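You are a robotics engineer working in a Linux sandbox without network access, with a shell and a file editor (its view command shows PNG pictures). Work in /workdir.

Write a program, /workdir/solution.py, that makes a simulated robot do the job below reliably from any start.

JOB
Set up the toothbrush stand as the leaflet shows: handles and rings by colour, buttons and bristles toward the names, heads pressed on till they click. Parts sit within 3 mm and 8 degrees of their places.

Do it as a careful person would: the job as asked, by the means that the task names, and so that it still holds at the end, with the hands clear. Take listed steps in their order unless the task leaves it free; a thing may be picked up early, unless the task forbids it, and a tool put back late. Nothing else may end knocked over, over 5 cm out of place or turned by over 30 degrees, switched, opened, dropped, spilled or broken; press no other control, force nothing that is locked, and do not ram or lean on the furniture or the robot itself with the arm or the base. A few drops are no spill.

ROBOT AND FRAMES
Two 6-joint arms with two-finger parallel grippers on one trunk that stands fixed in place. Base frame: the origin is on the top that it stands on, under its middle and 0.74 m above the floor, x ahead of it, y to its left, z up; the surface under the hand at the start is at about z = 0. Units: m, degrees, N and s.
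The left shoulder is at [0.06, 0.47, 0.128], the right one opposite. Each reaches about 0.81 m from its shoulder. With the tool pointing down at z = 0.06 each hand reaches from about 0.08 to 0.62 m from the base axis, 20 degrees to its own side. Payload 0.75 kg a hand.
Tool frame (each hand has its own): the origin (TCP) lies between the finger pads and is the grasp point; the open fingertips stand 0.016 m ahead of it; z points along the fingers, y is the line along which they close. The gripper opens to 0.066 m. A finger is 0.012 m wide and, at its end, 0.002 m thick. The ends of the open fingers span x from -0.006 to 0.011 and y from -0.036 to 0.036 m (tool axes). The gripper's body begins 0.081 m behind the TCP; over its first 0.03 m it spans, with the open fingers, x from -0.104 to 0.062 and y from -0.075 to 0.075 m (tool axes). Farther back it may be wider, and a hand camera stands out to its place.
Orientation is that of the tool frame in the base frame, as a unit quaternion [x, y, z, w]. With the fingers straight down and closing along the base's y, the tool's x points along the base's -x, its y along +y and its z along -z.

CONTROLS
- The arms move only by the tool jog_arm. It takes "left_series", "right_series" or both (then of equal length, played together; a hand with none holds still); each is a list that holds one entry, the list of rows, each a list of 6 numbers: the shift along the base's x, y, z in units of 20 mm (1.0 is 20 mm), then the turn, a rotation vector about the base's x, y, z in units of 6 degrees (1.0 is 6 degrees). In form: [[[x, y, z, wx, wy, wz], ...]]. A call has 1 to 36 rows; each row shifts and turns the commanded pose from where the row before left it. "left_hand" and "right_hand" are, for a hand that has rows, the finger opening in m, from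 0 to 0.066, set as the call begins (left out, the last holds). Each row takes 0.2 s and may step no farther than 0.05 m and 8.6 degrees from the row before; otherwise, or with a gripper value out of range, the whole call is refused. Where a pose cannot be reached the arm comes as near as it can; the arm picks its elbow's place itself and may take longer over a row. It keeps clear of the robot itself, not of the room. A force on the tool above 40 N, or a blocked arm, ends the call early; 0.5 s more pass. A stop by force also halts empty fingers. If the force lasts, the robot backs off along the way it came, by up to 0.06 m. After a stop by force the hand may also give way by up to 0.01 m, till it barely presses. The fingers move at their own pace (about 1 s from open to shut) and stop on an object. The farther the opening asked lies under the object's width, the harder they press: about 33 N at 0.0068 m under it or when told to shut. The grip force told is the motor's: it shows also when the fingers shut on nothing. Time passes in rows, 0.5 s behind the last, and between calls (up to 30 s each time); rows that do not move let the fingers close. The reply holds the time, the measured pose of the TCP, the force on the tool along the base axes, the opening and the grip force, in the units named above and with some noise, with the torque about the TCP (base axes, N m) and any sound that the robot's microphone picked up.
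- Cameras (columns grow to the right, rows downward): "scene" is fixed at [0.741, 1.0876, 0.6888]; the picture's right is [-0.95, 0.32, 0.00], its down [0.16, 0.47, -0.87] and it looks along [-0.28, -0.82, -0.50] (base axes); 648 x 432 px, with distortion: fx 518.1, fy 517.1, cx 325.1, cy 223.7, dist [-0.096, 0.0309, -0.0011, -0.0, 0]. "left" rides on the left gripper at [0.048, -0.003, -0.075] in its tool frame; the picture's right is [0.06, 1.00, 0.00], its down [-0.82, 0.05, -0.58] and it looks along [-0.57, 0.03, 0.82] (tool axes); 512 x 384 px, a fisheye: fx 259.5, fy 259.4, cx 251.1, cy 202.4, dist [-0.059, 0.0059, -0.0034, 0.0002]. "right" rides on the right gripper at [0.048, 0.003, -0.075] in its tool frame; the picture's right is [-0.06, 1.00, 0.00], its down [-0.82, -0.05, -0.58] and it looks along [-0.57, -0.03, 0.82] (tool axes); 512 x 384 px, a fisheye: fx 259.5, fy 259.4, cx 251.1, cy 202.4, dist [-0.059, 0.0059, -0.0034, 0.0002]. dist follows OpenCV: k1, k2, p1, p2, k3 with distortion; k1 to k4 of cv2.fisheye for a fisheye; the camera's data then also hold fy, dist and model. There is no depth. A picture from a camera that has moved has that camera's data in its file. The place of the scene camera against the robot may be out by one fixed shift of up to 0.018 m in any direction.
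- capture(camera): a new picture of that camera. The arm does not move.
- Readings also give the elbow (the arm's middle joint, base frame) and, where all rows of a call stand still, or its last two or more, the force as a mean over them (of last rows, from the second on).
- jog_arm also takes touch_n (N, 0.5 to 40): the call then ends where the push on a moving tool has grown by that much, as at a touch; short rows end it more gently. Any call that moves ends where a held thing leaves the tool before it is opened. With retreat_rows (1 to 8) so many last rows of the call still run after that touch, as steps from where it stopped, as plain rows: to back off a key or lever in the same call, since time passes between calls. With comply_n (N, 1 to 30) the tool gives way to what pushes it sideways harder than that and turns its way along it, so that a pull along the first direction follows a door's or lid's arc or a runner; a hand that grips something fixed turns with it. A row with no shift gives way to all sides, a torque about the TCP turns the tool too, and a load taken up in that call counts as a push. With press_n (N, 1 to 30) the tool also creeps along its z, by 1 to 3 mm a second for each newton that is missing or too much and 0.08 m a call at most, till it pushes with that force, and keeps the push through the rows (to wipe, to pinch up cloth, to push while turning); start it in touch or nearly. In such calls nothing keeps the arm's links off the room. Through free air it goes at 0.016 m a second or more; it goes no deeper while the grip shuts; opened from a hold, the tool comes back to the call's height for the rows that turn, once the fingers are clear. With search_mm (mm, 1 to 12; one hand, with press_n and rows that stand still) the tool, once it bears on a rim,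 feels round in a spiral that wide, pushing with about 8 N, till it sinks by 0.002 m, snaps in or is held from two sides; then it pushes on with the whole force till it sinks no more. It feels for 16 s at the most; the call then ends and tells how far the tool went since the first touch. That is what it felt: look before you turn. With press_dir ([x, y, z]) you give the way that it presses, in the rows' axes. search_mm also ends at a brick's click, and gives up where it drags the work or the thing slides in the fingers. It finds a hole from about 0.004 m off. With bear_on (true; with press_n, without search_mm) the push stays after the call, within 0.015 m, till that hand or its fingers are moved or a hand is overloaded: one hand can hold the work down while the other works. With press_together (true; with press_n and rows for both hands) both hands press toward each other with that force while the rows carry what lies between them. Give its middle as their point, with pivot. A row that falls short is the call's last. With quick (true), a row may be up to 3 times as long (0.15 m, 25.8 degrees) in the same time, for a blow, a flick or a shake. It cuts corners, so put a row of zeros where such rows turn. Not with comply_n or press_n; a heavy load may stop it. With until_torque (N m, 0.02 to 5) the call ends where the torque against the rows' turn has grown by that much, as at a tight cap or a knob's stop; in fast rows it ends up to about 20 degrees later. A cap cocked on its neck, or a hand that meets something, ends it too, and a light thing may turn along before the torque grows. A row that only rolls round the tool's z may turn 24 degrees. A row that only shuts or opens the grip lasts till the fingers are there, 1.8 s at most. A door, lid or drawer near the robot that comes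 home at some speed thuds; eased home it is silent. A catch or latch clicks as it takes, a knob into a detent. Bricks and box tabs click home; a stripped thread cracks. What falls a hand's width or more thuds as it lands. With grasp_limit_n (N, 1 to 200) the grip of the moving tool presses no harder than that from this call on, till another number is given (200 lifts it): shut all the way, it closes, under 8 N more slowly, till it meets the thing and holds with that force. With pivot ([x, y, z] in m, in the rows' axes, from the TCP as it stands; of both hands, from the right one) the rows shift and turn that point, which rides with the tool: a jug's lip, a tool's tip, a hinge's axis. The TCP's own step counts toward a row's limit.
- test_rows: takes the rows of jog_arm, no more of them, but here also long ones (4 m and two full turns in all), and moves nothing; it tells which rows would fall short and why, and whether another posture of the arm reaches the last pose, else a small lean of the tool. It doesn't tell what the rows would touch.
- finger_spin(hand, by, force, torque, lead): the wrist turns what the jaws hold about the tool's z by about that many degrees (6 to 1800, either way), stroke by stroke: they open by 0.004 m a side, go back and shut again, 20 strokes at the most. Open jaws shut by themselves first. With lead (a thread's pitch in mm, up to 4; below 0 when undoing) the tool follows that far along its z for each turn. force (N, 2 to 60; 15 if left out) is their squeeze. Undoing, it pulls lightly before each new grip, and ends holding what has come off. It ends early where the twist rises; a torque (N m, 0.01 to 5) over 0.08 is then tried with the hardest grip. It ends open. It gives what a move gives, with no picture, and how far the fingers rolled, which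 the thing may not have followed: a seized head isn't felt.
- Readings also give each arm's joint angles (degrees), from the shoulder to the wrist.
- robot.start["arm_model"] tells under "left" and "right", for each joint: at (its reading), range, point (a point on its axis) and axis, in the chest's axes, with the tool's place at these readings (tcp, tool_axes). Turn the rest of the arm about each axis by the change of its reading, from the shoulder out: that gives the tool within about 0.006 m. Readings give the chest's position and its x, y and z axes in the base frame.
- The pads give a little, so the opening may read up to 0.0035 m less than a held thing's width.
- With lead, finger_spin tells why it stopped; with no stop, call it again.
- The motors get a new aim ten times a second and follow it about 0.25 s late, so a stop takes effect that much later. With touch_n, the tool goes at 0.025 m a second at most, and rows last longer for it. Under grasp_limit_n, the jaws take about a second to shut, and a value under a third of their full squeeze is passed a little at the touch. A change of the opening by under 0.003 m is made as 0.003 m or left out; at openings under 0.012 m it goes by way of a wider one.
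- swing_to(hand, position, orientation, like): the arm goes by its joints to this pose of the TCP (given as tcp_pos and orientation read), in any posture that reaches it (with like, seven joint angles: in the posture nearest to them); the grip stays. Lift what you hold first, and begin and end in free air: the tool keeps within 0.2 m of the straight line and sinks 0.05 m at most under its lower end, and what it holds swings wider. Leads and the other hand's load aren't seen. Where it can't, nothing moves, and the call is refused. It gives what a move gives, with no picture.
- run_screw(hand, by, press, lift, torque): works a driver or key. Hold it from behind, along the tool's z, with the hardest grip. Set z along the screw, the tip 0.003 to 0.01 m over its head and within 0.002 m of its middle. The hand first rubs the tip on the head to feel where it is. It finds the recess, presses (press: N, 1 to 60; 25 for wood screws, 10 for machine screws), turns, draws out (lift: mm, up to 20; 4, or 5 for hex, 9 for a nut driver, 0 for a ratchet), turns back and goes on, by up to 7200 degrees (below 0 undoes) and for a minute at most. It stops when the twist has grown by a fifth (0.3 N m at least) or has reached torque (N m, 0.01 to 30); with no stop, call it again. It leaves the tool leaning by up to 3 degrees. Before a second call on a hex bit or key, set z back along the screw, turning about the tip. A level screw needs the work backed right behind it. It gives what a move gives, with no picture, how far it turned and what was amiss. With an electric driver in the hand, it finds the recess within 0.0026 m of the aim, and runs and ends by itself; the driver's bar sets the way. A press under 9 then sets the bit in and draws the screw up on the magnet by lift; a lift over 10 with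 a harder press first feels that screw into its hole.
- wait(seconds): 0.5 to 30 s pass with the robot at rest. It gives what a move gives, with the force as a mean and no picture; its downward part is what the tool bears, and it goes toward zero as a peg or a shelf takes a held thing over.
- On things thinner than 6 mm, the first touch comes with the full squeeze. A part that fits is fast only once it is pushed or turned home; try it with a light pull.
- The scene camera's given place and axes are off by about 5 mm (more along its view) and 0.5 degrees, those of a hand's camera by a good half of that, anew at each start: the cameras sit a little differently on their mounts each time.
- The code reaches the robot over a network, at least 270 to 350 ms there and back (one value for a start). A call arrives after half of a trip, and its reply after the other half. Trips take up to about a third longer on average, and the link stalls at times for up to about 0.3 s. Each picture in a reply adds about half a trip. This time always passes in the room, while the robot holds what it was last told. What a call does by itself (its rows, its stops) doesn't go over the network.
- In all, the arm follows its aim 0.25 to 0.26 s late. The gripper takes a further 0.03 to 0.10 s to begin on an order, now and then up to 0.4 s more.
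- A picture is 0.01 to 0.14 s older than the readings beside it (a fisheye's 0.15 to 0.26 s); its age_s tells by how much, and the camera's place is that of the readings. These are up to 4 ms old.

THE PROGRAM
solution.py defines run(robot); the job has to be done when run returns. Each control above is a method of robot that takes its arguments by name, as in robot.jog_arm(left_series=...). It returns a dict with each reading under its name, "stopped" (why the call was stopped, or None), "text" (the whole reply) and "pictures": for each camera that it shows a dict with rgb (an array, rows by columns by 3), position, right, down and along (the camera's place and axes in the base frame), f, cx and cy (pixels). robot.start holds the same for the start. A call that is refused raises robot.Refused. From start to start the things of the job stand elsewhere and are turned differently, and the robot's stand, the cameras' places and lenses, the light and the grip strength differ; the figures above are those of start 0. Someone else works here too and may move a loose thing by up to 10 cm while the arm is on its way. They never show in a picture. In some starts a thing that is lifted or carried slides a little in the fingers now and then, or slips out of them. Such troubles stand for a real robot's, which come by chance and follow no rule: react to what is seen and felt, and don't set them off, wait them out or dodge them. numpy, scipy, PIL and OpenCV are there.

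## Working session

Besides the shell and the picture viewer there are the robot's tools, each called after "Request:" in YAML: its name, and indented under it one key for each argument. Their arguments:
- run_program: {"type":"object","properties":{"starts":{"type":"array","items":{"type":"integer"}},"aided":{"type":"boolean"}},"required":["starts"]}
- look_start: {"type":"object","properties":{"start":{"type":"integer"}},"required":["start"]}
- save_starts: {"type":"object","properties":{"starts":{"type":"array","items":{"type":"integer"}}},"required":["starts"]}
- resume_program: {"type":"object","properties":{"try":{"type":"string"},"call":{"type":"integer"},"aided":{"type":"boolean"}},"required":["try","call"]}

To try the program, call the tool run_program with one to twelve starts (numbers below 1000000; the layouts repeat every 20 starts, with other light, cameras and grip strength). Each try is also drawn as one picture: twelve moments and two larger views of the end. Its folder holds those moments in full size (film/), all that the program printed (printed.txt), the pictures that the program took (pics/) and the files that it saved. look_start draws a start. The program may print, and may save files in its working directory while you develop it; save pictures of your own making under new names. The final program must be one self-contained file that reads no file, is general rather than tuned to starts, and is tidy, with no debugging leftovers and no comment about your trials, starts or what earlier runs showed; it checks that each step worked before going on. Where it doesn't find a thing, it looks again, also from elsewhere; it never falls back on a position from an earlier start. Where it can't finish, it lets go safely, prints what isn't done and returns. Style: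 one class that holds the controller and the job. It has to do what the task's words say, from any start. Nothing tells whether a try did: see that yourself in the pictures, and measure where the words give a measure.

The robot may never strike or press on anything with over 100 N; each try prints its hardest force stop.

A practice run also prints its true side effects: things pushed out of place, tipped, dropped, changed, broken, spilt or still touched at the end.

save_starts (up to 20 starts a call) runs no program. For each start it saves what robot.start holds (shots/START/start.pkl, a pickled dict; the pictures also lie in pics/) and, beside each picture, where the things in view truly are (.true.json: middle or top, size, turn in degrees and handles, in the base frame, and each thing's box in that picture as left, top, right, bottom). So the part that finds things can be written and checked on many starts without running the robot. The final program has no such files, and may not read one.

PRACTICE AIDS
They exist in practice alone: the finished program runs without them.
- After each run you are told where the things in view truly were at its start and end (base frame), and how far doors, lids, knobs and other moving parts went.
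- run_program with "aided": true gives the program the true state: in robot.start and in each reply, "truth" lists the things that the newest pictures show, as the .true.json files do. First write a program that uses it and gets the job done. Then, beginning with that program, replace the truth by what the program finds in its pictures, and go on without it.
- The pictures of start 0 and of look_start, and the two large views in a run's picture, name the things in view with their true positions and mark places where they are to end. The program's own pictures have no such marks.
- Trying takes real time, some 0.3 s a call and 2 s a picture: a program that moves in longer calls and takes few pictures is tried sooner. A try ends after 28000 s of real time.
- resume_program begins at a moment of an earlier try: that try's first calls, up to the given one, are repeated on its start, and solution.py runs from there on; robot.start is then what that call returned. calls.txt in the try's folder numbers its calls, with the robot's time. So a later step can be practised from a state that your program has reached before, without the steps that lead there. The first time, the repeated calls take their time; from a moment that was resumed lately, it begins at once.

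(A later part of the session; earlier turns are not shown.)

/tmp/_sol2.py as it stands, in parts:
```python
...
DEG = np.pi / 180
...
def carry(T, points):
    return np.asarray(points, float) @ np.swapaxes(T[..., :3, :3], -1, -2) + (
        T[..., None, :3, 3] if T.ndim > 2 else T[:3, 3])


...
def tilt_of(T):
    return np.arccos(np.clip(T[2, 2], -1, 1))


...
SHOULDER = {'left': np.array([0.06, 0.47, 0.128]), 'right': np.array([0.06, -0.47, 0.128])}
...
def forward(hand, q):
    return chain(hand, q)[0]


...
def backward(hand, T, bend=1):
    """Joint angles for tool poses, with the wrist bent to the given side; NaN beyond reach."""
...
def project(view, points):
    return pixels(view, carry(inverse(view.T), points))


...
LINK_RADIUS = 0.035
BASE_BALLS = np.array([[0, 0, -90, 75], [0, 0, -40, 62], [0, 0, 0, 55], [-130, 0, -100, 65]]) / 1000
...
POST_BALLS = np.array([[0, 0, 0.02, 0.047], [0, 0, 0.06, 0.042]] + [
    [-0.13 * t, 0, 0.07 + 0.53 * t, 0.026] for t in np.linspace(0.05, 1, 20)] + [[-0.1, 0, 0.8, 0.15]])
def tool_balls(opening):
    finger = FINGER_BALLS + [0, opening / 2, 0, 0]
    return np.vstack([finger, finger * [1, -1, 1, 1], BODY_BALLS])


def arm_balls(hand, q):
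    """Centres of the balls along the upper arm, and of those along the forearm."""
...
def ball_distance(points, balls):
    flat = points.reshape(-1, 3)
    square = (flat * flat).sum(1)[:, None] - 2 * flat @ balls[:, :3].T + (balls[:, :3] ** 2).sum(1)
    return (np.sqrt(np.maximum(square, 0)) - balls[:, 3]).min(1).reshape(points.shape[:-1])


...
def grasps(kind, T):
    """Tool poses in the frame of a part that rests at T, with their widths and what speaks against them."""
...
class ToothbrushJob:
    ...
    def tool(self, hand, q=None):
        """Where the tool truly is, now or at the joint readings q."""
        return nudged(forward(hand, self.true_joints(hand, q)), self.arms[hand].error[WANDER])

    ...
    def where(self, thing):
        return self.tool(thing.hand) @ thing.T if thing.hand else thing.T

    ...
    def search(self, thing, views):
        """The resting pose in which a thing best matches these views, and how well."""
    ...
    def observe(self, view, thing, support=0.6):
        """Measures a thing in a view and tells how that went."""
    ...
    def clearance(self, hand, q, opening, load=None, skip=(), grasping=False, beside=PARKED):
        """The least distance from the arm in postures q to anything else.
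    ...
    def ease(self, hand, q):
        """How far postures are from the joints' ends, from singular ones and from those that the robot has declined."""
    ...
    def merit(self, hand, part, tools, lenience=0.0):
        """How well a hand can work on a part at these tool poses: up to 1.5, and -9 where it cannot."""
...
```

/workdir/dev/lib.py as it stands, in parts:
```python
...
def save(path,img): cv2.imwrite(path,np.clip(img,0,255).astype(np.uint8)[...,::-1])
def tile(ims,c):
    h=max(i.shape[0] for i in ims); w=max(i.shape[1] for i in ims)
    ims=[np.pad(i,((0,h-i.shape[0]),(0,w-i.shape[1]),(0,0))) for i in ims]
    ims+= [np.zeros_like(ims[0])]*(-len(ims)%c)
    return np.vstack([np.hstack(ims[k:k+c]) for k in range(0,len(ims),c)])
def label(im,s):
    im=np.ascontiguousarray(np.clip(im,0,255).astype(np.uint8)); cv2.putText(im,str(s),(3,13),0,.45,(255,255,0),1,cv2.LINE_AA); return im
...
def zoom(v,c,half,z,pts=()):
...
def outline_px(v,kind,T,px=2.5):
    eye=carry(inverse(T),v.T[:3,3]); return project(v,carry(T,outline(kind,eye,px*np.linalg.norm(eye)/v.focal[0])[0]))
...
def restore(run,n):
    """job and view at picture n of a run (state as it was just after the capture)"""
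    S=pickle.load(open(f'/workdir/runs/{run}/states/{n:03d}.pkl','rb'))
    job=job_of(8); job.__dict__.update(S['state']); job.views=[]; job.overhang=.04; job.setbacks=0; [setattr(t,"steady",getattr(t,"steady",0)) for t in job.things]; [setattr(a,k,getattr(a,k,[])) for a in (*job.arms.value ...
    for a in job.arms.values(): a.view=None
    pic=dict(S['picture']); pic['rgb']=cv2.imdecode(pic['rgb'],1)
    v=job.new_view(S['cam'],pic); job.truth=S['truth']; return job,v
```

Request:
run_program:
  starts: [0,8]

```text
start 0: the program ran to its end; ended at 560 s after 1392 calls; force stops 0; side effects: none; picture: runs/021_start0/film.png
truly, at the start (base frame, m): toothbrush stand middle [0.45, -0.105, 0.015], turned 69.0 degrees; teal brush handle middle [0.364, -0.315, 0.08], turned 76.0 degrees; teal marker ring middle [0.569, 0.119, 0.004], turned -133.0 degrees; blue brush handle middle [0.484, -0.314, 0.08], turned 99.0 degrees; blue marker ring middle [0.354, 0.191, 0.016], turned -147.0 degrees; pink brush handle middle [0.304, -0.316, 0.08], turned 84.0 degrees; pink marker ring middle [0.64, 0.149, 0.004], turned -26.0 degrees; yellow brush handle middle [0.424, -0.315, 0.08], turned 106.0 degrees; yellow marker ring middle [0.463, 0.192, 0.016], turned 122.0 degrees; green rinse cup middle [0.453, 0.344, 0.038], turned -28.0 degrees; fresh brush head middle [0.553, 0.261, 0.052], turned 95.0 degrees; fresh brush head middle [0.494, 0.255, 0.052], turned 95.0 degrees; fresh brush head middle [0.434, 0.25, 0.052], turned 95.0 degrees; fresh brush head middle [0.374, 0.245, 0.052], turned 95.0 degrees; leaflet middle [0.177, 0.051, 0.133], turned 96.0 degrees; handle block middle [0.394, -0.315, 0.012], turned 90.0 degrees
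truly, at the end (base frame, m): toothbrush stand middle [0.45, -0.105, 0.015], turned 69.0 degrees; teal brush handle middle [0.364, -0.315, 0.08], turned 76.0 degrees; teal marker ring middle [0.569, 0.119, 0.004], turned -133.0 degrees; blue brush handle middle [0.484, -0.314, 0.08], turned 99.0 degrees; blue marker ring middle [0.354, 0.191, 0.016], turned -147.0 degrees; pink brush handle middle [0.304, -0.316, 0.08], turned 84.0 degrees; pink marker ring middle [0.64, 0.149, 0.004], turned -26.0 degrees; yellow brush handle middle [0.424, -0.315, 0.08], turned 106.0 degrees; yellow marker ring middle [0.463, 0.192, 0.016], turned 122.0 degrees; green rinse cup middle [0.453, 0.344, 0.038], turned -28.0 degrees; fresh brush head middle [0.553, 0.261, 0.052], turned 95.0 degrees; fresh brush head middle [0.494, 0.255, 0.052], turned 95.0 degrees; fresh brush head middle [0.434, 0.25, 0.052], turned 95.0 degrees; fresh brush head middle [0.374, 0.245, 0.052], turned 95.0 degrees; blue clamp collar middle [0.38, 0.95, 0.012], turned 90.0 degrees; leaflet middle [0.177, 0.051, 0.133], turned 96.0 degrees
{'stopped': None, 'text': "right hand would fall short: row 34, 35, 36 (row 34: the arm would meet the robot's body; short by 0.02 m and 3.0 degrees; no clear posture reaches the last pose from here; it does with the tool turned by [-23.0, 3.0, 19.0] degrees about the base axes)", 'right hand would fall short': "row 34, 35, 36 (row 34: the arm would meet the robot's body; short by 0.02 m and 3.0 degrees; no clear posture reaches the last pose from here; it does with the tool turned by [-23.0, 3.0, 19.0] degrees about the base axes)"}
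{'stopped': None, 'text': 'every row is in reach', 'every row is in reach': ''}
right 1391 420.12748074531555

start 8: the program ran to its end; ended at 498 s after 1501 calls; force stops 0; side effects: none; picture: runs/021_start8/film.png
truly, at the start (base frame, m): toothbrush stand middle [0.188, -0.037, 0.015], turned -101.0 degrees; teal brush handle middle [0.296, 0.233, 0.08], turned -114.0 degrees; teal marker ring middle [0.066, -0.123, 0.004], turned 64.0 degrees; blue brush handle middle [0.178, 0.254, 0.08], turned -91.0 degrees; blue marker ring middle [0.275, -0.23, 0.004], turned 18.0 degrees; pink brush handle middle [0.355, 0.223, 0.08], turned -106.0 degrees; pink marker ring middle [0.022, -0.203, 0.004], turned 101.0 degrees; yellow brush handle middle [0.237, 0.244, 0.08], turned -84.0 degrees; yellow marker ring middle [0.05, -0.164, 0.004], turned 159.0 degrees; green rinse cup middle [0.312, -0.433, 0.038], turned -56.0 degrees; fresh brush head middle [0.058, -0.333, 0.052], turned -90.0 degrees; fresh brush head middle [0.118, -0.333, 0.052], turned -90.0 degrees; fresh brush head middle [0.178, -0.333, 0.052], turned -90.0 degrees; fresh brush head middle [0.238, -0.333, 0.052], turned -90.0 degrees; handle block middle [0.267, 0.239, 0.012], turned -100.0 degrees; leaflet middle [0.444, -0.152, 0.133], turned -85.0 degrees
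truly, at the end (base frame, m): toothbrush stand middle [0.188, -0.037, 0.015], turned -101.0 degrees; teal brush handle middle [0.296, 0.233, 0.08], turned -114.0 degrees; teal marker ring middle [0.066, -0.123, 0.004], turned 64.0 degrees; blue brush handle middle [0.178, 0.254, 0.08], turned -91.0 degrees; blue marker ring middle [0.275, -0.23, 0.004], turned 18.0 degrees; pink brush handle middle [0.355, 0.223, 0.08], turned -106.0 degrees; pink marker ring middle [0.022, -0.203, 0.004], turned 101.0 degrees; yellow brush handle middle [0.237, 0.244, 0.08], turned -84.0 degrees; yellow marker ring middle [0.05, -0.164, 0.004], turned 159.0 degrees; green rinse cup middle [0.312, -0.433, 0.038], turned -56.0 degrees; fresh brush head middle [0.058, -0.333, 0.052], turned -90.0 degrees; fresh brush head middle [0.118, -0.333, 0.052], turned -90.0 degrees; fresh brush head middle [0.178, -0.333, 0.052], turned -90.0 degrees; fresh brush head middle [0.238, -0.333, 0.052], turned -90.0 degrees; leaflet middle [0.444, -0.152, 0.133], turned -85.0 degrees; peg board middle [0.15, -0.305, 0.014], turned -90.0 degrees
{'stopped': None, 'text': "left hand would fall short: row 33, 34, 35, 36 (row 33: the arm would meet the robot's body; short by 0.007 m and 1.0 degrees; no clear posture reaches the last pose from here)", 'left hand would fall short': "row 33, 34, 35, 36 (row 33: the arm would meet the robot's body; short by 0.007 m and 1.0 degrees; no clear posture reaches the last pose from here)"}
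{'stopped': None, 'text': "left hand would fall short: row 35, 36 (row 35: the arm would meet the robot's body; short by 0.008 m and 1.0 degrees; no clear posture reaches the last pose from here; it does with the tool turned by [11.0, -1.0, -10.0] degrees about the base axes)", 'left hand would fall short': "row 35, 36 (row 35: the arm would meet the robot's body; short by 0.008 m and 1.0 degrees; no clear posture reaches the last pose from here; it does with the tool turned by [11.0, -1.0, -10.0] degrees about the base axes)"}
left 1500 414.65920662879944
```

```bash
cd /workdir && cat > dev/guard.py <<'E'
exec(open('/workdir/dev/lib.py').read())
import re,collections
def load():
    B=[];F=[];why=collections.Counter()
    for run in ('021_start0','021_start8'):
        hand,r,out=pickle.load(open(f'/workdir/runs/{run}/guard.pkl','rb'))
        for kind,Q,t in out:
            m=re.search(r'\(row (\d+): ([^;]*); short by ([\d.]+) m and ([\d.]+)',t)
            if not m: F.append((hand,kind,Q[-1])); why[t[:40]]+=1; continue
            k=int(m[1])-1; why[m[2],k>9]+=1
            if k>9 and 'meet' in m[2]:
                step=np.linalg.norm((forward(hand,Q[k])-forward(hand,Q[k-1]))[:3,3]); f=np.clip(1-float(m[3])/step,0,1)
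                B.append((hand,kind,Q[k-1]+f*(Q[k]-Q[k-1]),Q[k-1],Q[k],float(m[3]),step))
    return B,F,why
def selfdist(hand, q, op=.03):
    b = tool_balls(op); tool = carry(forward(hand, q), b[:, :3]); upper, fore = arm_balls(hand, q)
    ua = (np.linalg.norm(tool[:, None] - upper, axis=-1).min(-1) - LINK_RADIUS - b[:, 3]).min()
    base = (ball_distance(tool - SHOULDER[hand], BASE_BALLS) - b[:, 3]).min()
    post = min((ball_distance(tool, POST_BALLS) - b[:, 3]).min(), ball_distance(fore, POST_BALLS).min() - LINK_RADIUS)
    return ua, base, post
if __name__=='__main__':
    B,F,why=load(); print(why,len(B),len(F))
    print(np.percentile([[b[5],b[6],b[5]/b[6]] for b in B],[5,25,50,75,95],axis=0))
    for k in range(3):
        D=np.array([selfdist(b[0],b[2]) for b in B if b[1]==k]); print('trip',k,len(D),np.percentile(D.min(1),[0,5,25,50,75,90,95,99,100]).round(3))
        D=np.array([selfdist(b[0],b[2]) for b in F if b[1]==k]); print('free',k,len(D),np.percentile(D.min(1),[0,5,25,50,75,90,95,99,100]).round(3))
E
OMP_NUM_THREADS=1 python dev/guard.py
```

```text
Counter({("the arm would meet the robot's body", True): 2349, 'every row is in reach': 298, ("the arm can't take that pose from this posture", False): 141, ('the arm is stretched', False): 49, ("the arm can't take that pose from this posture", True): 21, ('joint 1 at its end (1 is at the shoulder)', False): 13, ('joint 6 at its end (1 is at the shoulder)', False): 9, ('joint 5 at its end (1 is at the shoulder)', False): 5, ('joint 1 at its end (1 is at the shoulder)', True): 3, ('the arm is stretched', True): 2, ('joint 6 at its end (1 is at the shoulder)', True): 1}) 2349 298
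[[0.004  0.0072 0.2737]
 [0.006  0.0097 0.5078]
 [0.009  0.0122 0.7555]
 [0.012  0.0154 1.0171]
 [0.018  0.0212 1.2233]]
trip 0 1880 [-0.02  -0.005  0.004  0.016  0.03   0.041  0.045  0.049  0.051]
free 0 174 [-0.025 -0.017 -0.006 -0.001  0.003  0.004  0.004  0.005  0.005]
trip 1 47 [-0.029 -0.024 -0.005  0.005  0.016  0.025  0.03   0.037  0.04 ]Traceback (most recent call last):
  File "/workdir/dev/guard.py", line 26, in <module>
    D=np.array([selfdist(b[0],b[2]) for b in F if b[1]==k]); print('free',k,len(D),np.percentile(D.min(1),[0,5,25,50,75,90,95,99,100]).round(3))
                                                                                                 ~~~~~^^^
    return umr_minimum(a, axis, None, out, keepdims, initial, where)
numpy.exceptions.AxisError: axis 1 is out of bounds for array of dimension 1
```

```bash
cd /workdir && cat > /tmp/g2.py <<'E'
exec(open('/workdir/dev/guard.py').read().split("if __name__")[0])
from scipy.optimize import least_squares
B,F,why=load(); B=[b for b in B if b[1]==0]
def rel(h,q):
    T=forward(h,q); T[:3,3]-=SHOULDER[h]; return T
T=np.array([rel(b[0],b[2]) for b in B]); TF=np.array([rel(b[0],b[2]) for b in F if b[1]==0])
import sys
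rng=np.random.default_rng(int(sys.argv[1]))
K,M=int(sys.argv[2]),int(sys.argv[3])
def dist(x,T):
    a=x[:4*K].reshape(K,4); b=x[4*K:].reshape(M,4)
    P=carry(T,a[:,:3]); return (np.linalg.norm(P[:,:,None]-b[:,:3],axis=-1)-a[:,3][:,None]-b[:,3]).reshape(len(T),-1)
def res(x): return np.r_[dist(x,T).min(1),np.minimum(dist(x,TF).min(1),0),.02*(x-x0)]
best=None
for t in range(4):
    a=np.array([[0,0,-.11,.06],[0,0,-.03,.03],[-.08,0,-.1,.04],[0,0,-.18,.04],[0,.05,-.1,.03],[0,-.05,-.1,.03],[.046,0,-.09,.02],[0,0,0,.02]])[:K]
    b=np.array([[0,0,-.09,.08],[-.13,0,-.1,.07],[0,0,-.02,.06],[-.06,0,-.09,.07],[0,0,.05,.05]])[:M]
    x0=np.r_[a.ravel(),b.ravel()]; x0=x0+rng.normal(0,.008,len(x0))
    s=least_squares(res,x0,loss='soft_l1',f_scale=.002,max_nfev=60)
    if best is None or s.cost<best.cost: best=s
x=best.x; print((x.reshape(-1,4)*1e3).round()); d=dist(x,T); print(np.percentile(d.min(1),[0,1,5,25,50,75,95,99,100]).round(4)); print(np.bincount(d.argmin(1),minlength=K*M).reshape(K,M))
E
export OMP_NUM_THREADS=1; (python /tmp/g2.py 0 4 3 > /tmp/o1 & python /tmp/g2.py 1 7 4 > /tmp/o2; wait); cat /tmp/o1 /tmp/o2
```

```text
[[  -0.   -1. -108.   81.]
 [   2.   -0.  -24.   44.]
 [ -73.   -3. -126.   43.]
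 [ -19.   -2. -190.   34.]
 [  -2.    1. -141.  133.]
 [-157.    2. -108.   79.]
 [   0.    1.   23.   34.]]
[-0.0346 -0.0255 -0.016  -0.0054  0.0004  0.0056  0.013   0.0166  0.0187]
[[116  79  80]
 [987 488  75]
 [ 29  19   7]
 [  0   0   0]]
[[   1.   21.  -15.   21.]
 [   6.  -19.    4.    8.]
 [ -78.   -6. -122.   31.]
 [  -5.    7. -181.   45.]
 [   1.   55. -105.   34.]
 [   1.  -65. -100.   26.]
 [   2.  -17.  -47.   36.]
 [  -1.    1. -135.  134.]
 [-162.    5.  -97.   75.]
 [  -0.    1.    9.   43.]
 [-141.  -49.  -41.   16.]]
[-0.0275 -0.0177 -0.0112 -0.0041  0.0003  0.0048  0.0127  0.0174  0.0312]
[[494 205  68  32]
 [392 157  20  36]
 [ 36  25   7  12]
 [  0   0   0   0]
 [ 30  11  48   6]
 [ 27  15  47   2]
 [ 89  56  40  25]]
```

```bash
cd /workdir && cat > /tmp/g3.py <<'E'
exec(open('/workdir/dev/guard.py').read().split("if __name__")[0])
from scipy.spatial import cKDTree
B,F,why=load()
b=tool_balls(.03)
def cloud(kinds,origin):
    P=[];R=[]
    for h,k,q in [(x[0],x[1],x[3]) for x in B]+F:
        if k in kinds: P.append(carry(forward(h,q),b[:,:3])-origin(h)); R.append(b[:,3])
    return np.vstack(P),np.concatenate(R)
def field(P,R,X):
    d=np.full(X.shape[:-1],9.)
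    for r in np.unique(R): d=np.minimum(d,cKDTree(P[R==r]).query(X)[0]-r)
    return d
def img(d): 
    im=np.clip(d/.05,0,1)[...,None]*[255,255,255]; im[d<0]=(0,0,120); im[::25]+=30; im[:,::25]+=30; return im
ims=[]
P,R=cloud((0,1),lambda h:SHOULDER[h]*[1,1,0]); P[:,1]=np.abs(P[:,1])
u=np.arange(-.3,.2,.002); z=np.arange(.3,-.0,-.002)
for zz in (.02,.05,.08,.11,.14,.17):
    X=np.stack(np.meshgrid(u,np.arange(.3,0,-.002),[zz]),-1)[:,:,0]; ims.append(label(cv2.resize(img(field(P,R,X)),None,fx=2,fy=2),'z%.2f'%zz))
X=np.stack([*np.meshgrid(u,z)],-1); X=np.insert(X,1,0,axis=-1); ims.append(label(cv2.resize(img(field(P,R,X)),None,fx=2,fy=2),'y0'))
X=np.stack([*np.meshgrid(u,z)],-1); X=np.abs(np.insert(X,0,0,axis=-1)); ims.append(label(cv2.resize(img(field(P,R,X)),None,fx=2,fy=2),'x0'))
P,R=cloud((2,),lambda h:0); P[:,1]=np.abs(P[:,1])
for zz in (.03,.1,.2):
    X=np.stack(np.meshgrid(u,np.arange(.3,0,-.002),[zz]),-1)[:,:,0]; ims.append(label(cv2.resize(img(field(P,R,X)),None,fx=2,fy=2),'post z%.2f'%zz))
X=np.stack([*np.meshgrid(u,z)],-1); X=np.insert(X,1,0,axis=-1); ims.append(label(cv2.resize(img(field(P,R,X)),None,fx=2,fy=2),'post y0'))
save('/tmp/a.png',tile(ims,3))
E
OMP_NUM_THREADS=1 python /tmp/g3.py
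```

```text
(no output)
```

View /tmp/a.png

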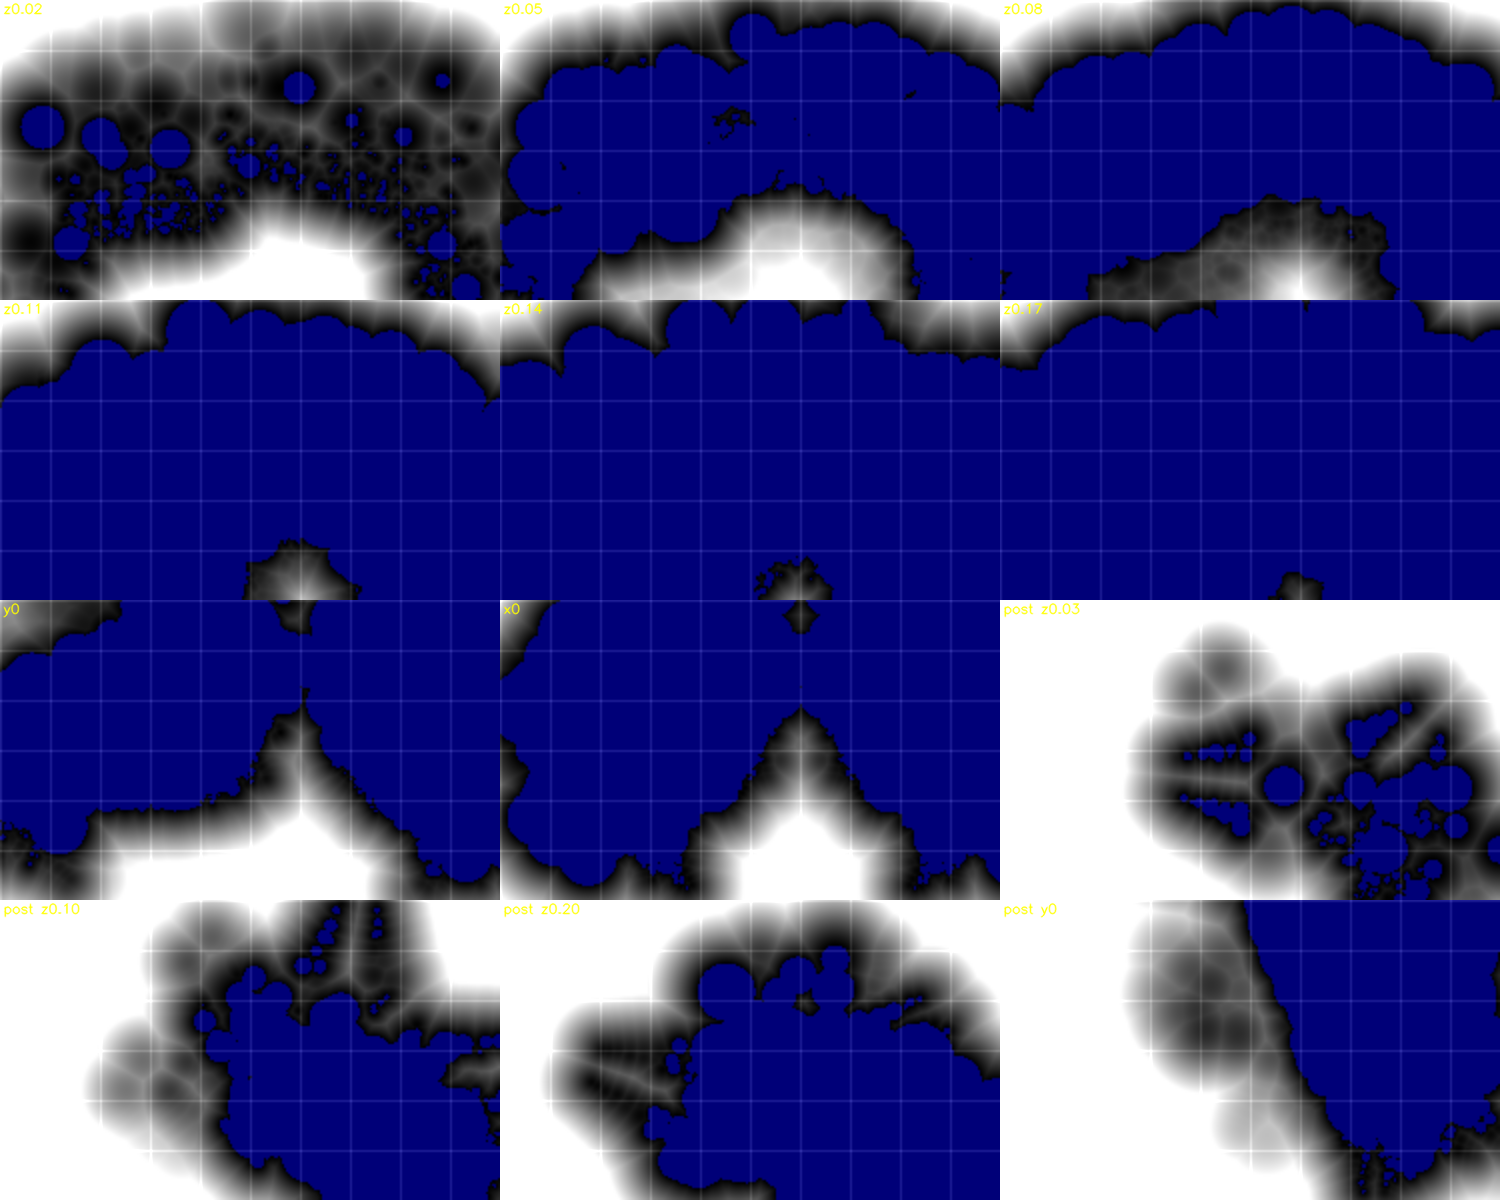

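```bash
cd /workdir && cat > /tmp/g4.py <<'E'
exec(open('/workdir/dev/guard.py').read().split("if __name__")[0])
from scipy.optimize import least_squares
B,F,why=load(); B=[b for b in B if b[1]==0]
def rel(h,q):
    T=forward(h,q); T[:3,3]-=SHOULDER[h]*[1,1,0]; return T
T=np.array([rel(b[0],b[2]) for b in B]); TF=np.array([rel(b[0],b[2]) for b in F if b[1]==0])
Q=np.array([b[2] for b in B])
rng=np.random.default_rng(int(sys.argv[1])); K=int(sys.argv[2])
def base(P,b):
    r=np.hypot(P[...,0],P[...,1]); z=P[...,2]
    def rb(d): return np.linalg.norm(np.maximum(d,0),axis=-1)+np.minimum(d.max(-1),0)
    return np.stack([rb(np.stack([r-b[0],z-b[1]],-1)),rb(np.stack([r-b[2],z-b[3]],-1)),rb(np.stack([np.abs(P[...,0]+b[4]/2)-b[4]/2,np.abs(P[...,1])-b[5],z-b[6]],-1)),rb(np.stack([r-b[7],z-b[8]],-1))],-1)
def balls(x):
    a=x[:4*K].reshape(K,4); return np.vstack([a,a*[1,-1,1,1]])
def dist(x,T):
    a=balls(x); return (base(carry(T,a[:,:3]),x[4*K:])-a[:,3][:,None]).reshape(len(T),-1)
def res(x): return np.r_[dist(x,T).min(1),np.minimum(dist(x,TF).min(1),0),.03*(x-x0)]
best=None
for t in range(3):
    a=np.array([[0,.017,.013,.012],[0,.06,-.1,.035],[-.08,0,-.1,.04],[0,.03,-.045,.025],[.046,0,-.09,.03],[0,0,-.18,.045],[-.02,.03,-.06,.02],[0,0,-.13,.05]])[:K]
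    b=np.array([.1,.02,.04,.15,.2,.04,.07,.07,.08])
    x0=np.r_[a.ravel(),b]; x0=x0+rng.normal(0,.005,len(x0))
    s=least_squares(res,x0,loss='soft_l1',f_scale=.002,max_nfev=50)
    if best is None or s.cost<best.cost: best=s
x=best.x; print((balls(x)[:K]*1e3).round(),(x[4*K:]*1e3).round()); d=dist(x,T); print(np.percentile(d.min(1),[0,1,5,25,50,75,95,99,100]).round(4)); print(np.bincount(d.argmin(1),minlength=K*8).reshape(2,K,4).sum(0))
e=d.min(1); X=np.array([[b[5],b[6],b[5]/b[6]] for b in B]); print([np.corrcoef(e,c)[0,1].round(2) for c in (*X.T,*Q.T,*np.abs(Q.T))])
E
export OMP_NUM_THREADS=1; (python /tmp/g4.py 0 5 > /tmp/o1 & python /tmp/g4.py 1 8 > /tmp/o2; wait); cat /tmp/o1 /tmp/o2
```

```text
[[   3.   18.    7.   21.]
 [  -0.   45.  -97.   46.]
 [ -97.   16. -115.   26.]
 [   0.   18.  -38.   40.]
 [  57.   22.  -78.   15.]] [ 97.  31.  37. 146. 196.  52.  81. 101.  74.]
[-0.0163 -0.0125 -0.0084 -0.0024  0.0002  0.003   0.0079  0.0133  0.0248]
[[  0 116 413 468]
 [  0  84  36  44]
 [  0  19  40  37]
 [  0 170 150 273]
 [  0   0  20  10]]
[np.float64(-0.08), np.float64(-0.07), np.float64(-0.03), np.float64(0.05), np.float64(-0.02), np.float64(-0.01), np.float64(0.02), np.float64(0.12), np.float64(0.01), np.float64(-0.0), np.float64(0.0), np.float64(-0.01), np.float64(0.03), np.float64(0.12), np.float64(-0.03)]
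[[   3.   18.    6.   22.]
 [   1.   44.  -97.   49.]
 [ -97.   16. -115.   26.]
 [  15.   33.  -32.   22.]
 [  42.   -0.  -92.   34.]
 [  -1.    3. -174.   47.]
 [ -14.   33.  -31.   21.]
 [  -3.    1. -131.   54.]] [100.  23.  36. 146. 196.  51.  80. 101.  73.]
[-0.0166 -0.0116 -0.0081 -0.0024  0.0002  0.0029  0.0082  0.0129  0.0238]
[[  0 134 431 497]
 [  0  95  40  51]
 [  0  19  40  37]
 [  0  72  72 111]
 [  0   1  14   3]
 [  0   0   0   0]
 [  0  81  64 118]
 [  0   0   0   0]]
[np.float64(-0.08), np.float64(-0.07), np.float64(-0.03), np.float64(0.05), np.float64(-0.01), np.float64(-0.01), np.float64(0.01), np.float64(0.11), np.float64(0.03), np.float64(0.0), np.float64(-0.01), np.float64(-0.01), np.float64(0.01), np.float64(0.11), np.float64(-0.02)]
```

```bash
cd /workdir && grep -n "BASE_BALLS" src/*.py && cat > /tmp/g5.py <<'E'
exec(open('/workdir/dev/guard.py').read().split("if __name__")[0])
from scipy.optimize import least_squares
B,F,why=load(); B1=[b for b in B if b[1]==1]; B=[b for b in B if b[1]==0]
def rel(h,q):
    T=forward(h,q); T[:3,3]-=SHOULDER[h]*[1,1,0]; return T
def base(P,b):
    r=np.hypot(P[...,0],P[...,1]); z=P[...,2]
    def rb(d): return np.linalg.norm(np.maximum(d,0),axis=-1)+np.minimum(d.max(-1),0)
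    return np.min([rb(np.stack([r-b[0],z-b[1]],-1)),rb(np.stack([r-b[2],z-b[3]],-1)),rb(np.stack([np.abs(P[...,0]+b[4]/2)-b[4]/2,np.abs(P[...,1])-b[5],z-b[6]],-1))],0)
a=tool_balls(.03); b=[.101,.074,.037,.146,.196,.052,.081]
T=np.array([rel(b[0],b[2]) for b in B])
D=base(carry(T,a[:,:3]),b)-a[:,3]; print(np.percentile(D.min(1),[0,1,5,25,50,75,95,99,100]).round(4))
for k in np.unique(D.argmin(1)):
    s=D.min(1)[D.argmin(1)==k]
    if len(s)>12 and a[k,1]>=0: print((a[k]*1e3).round(),len(s),np.percentile(s,[5,50,95]).round(3))
L=pickle.load(open('/workdir/runs/020_start68/log.pkl','rb'))
for k in (459,466,475,482,489):
    r=L[k][2]; q=np.array(r['right_joint angles'])[[0,1,3,4,5,6]]*DEG; d=base(carry(rel('right',q),a[:,:3]),b)-a[:,3]; print(d.min().round(4),a[d.argmin()])
E=np.array([(selfdist(x[0],x[2])[0],(base(carry(rel(x[0],x[2]),a[:,:3]),b)-a[:,3]).min(),x[2][2]/DEG,x[2][4]/DEG) for x in B1]); print(E[E[:,1]>.035].round(3))
E
OMP_NUM_THREADS=1 python /tmp/g5.py
```

```text
src/20_shapes.py:191:BASE_BALLS = np.array([[0, 0, -90, 75], [0, 0, -40, 62], [0, 0, 0, 55], [-130, 0, -100, 65]]) / 1000
src/30_filter.py:305:        return np.c_[carry(self.tool(hand, q), balls[:, :3]), balls[:, 3]], fore, upper, BASE_BALLS + np.r_[SHOULDER[hand], 0]
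src/50_motion.py:44:        base = ball_distance(tool - SHOULDER[hand], BASE_BALLS) - 0.025
[-0.0175 -0.0017  0.0039  0.0098  0.0128  0.0162  0.0214  0.0262  0.0398]
[ 0. 17. 14.  2.] 196 [0.008 0.012 0.02 ]
[ 6. 17. 14.  2.] 209 [0.005 0.013 0.021]
[ 7. 18.  7.  3.] 23 [0.005 0.013 0.022]
[-3. 21. -2.  4.] 34 [0.005 0.015 0.021]
[ 7. 21. -2.  4.] 28 [0.007 0.015 0.029]
[ -6.  24. -14.   6.] 33 [0.006 0.014 0.018]
[  7.  24. -14.   6.] 27 [0.004 0.015 0.025]
[ -9.  28. -28.   9.] 51 [0.008 0.014 0.019]
[  8.  28. -28.   9.] 41 [0.01  0.015 0.025]
[-12.  33. -44.  12.] 52 [0.006 0.013 0.02 ]
[ 11.  33. -44.  12.] 31 [0.007 0.014 0.02 ]
[-14.  37. -62.  16.] 23 [0.004 0.009 0.017]
[ 22.  44. -57.  11.] 62 [-0.002  0.01   0.021]
[-10.  57. -97.  20.] 23 [0.009 0.015 0.028]
[ 10.  57. -97.  20.] 25 [0.008 0.013 0.022]
[ 46.   0. -88.  20.] 20 [0.006 0.009 0.022]
[ -82.    0. -106.   29.] 115 [-0.008  0.008  0.02 ]
0.0179 [ 0.0062 -0.017   0.0135  0.002 ]
0.0193 [0.0004 0.017  0.0135 0.002 ]
0.0137 [ 0.0068 -0.0185  0.007   0.003 ]
0.0157 [0.0004 0.017  0.0135 0.002 ]
0.019 [ 0.0068 -0.0185  0.007   0.003 ]
[[  0.022   0.048 148.739 119.853]
 [  0.037   0.035 145.392 115.864]
 [  0.043   0.036 141.63  116.955]
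 [  0.028   0.039 144.996 118.952]
 [  0.019   0.037 158.022 118.057]
 [  0.025   0.043 148.788 117.602]
 [  0.033   0.039 139.694 119.777]]
```

```bash
cd /workdir && cat > /tmp/t1.py <<'E'
exec(open('/workdir/dev/lib.py').read())
job,v=restore('020_start68',173); h=job.heads[1]; print(h.T.round(3), job.table, job.cup.T[:3,3])
G,w,ag=grasps('head',h.T); tools=h.T@G
for hand in ('right',):
    q=backward(hand,tools); print(np.c_[tools[:,:3,2],tools[:,2,3],job.ease(hand,q)/DEG,job.clearance(hand,q,.03,skip=[h],grasping=True),job.merit(hand,h,tools)].round(3))
job,v=restore('020_start68',149); h=job.heads[1]
ims=[]
c=project(v,carry(job.where(h),[0,0,.04]))
ims.append(zoom(v,c,(60,130),3)); ims.append(zoom(v,c,(60,130),3,[(outline_px(v,'head',job.where(h)),(0,255,0))]))
job.observe(v,h); ims.append(zoom(v,c,(60,130),3,[(outline_px(v,'head',job.where(h)),(0,255,0))])); print(h.report,tilt_of(job.where(h))/DEG)
job,v=restore('020_start68',150); h=job.heads[1]
ims.append(zoom(v,c,(60,130),3))
save('/tmp/a.png',tile(ims,4))
E
OMP_NUM_THREADS=1 python /tmp/t1.py
```

```text
[[ 0.103  0.987  0.121  0.285]
 [ 0.025 -0.124  0.992 -0.546]
 [ 0.994 -0.099 -0.038  0.006]
 [ 0.     0.     0.     1.   ]] [[-0.07 -0.69]
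 [ 0.64  0.61]] [ 0.309  -0.4345  0.0005]
[[ -0.036  -0.293  -0.956   0.018  26.034  -0.007  -9.   ]
 [ -0.065  -0.528  -0.847   0.018  28.543  -0.028  -9.   ]
 [ -0.089  -0.728  -0.68    0.017  18.241  -0.026  -9.   ]
 [ -0.107  -0.878  -0.467   0.015   8.62   -0.026  -9.   ]
 [ -0.103  -0.84    0.532   0.003  -8.488  -0.139  -9.   ]
 [ -0.083  -0.675   0.733   0.002 -13.399  -0.181  -9.   ]
 [ -0.057  -0.464   0.884   0.    -27.106  -0.212  -9.   ]
 [ -0.027  -0.221   0.975  -0.001 -40.688  -0.232  -9.   ]
 [ -0.027  -0.221   0.975  -0.002 -40.842  -0.233  -9.   ]
 [ -0.057  -0.464   0.884  -0.003 -27.118  -0.216  -9.   ]
 [ -0.083  -0.675   0.733  -0.003 -13.22   -0.186  -9.   ]
 [ -0.103  -0.84    0.532  -0.002  -1.866  -0.157  -9.   ]
 [ -0.107  -0.878  -0.467   0.009  35.615  -0.043  -9.   ]
 [ -0.089  -0.728  -0.68    0.012  31.863  -0.025  -9.   ]
 [ -0.065  -0.528  -0.847   0.015  28.936  -0.005  -9.   ]
 [ -0.036  -0.293  -0.956   0.016  26.25   -0.006  -9.   ]]
(np.float32(0.6653533), np.float32(0.7740106), np.float64(0.6904761904761905), np.int64(87), np.float64(22.482603707356933)) 3.270507464267511
```

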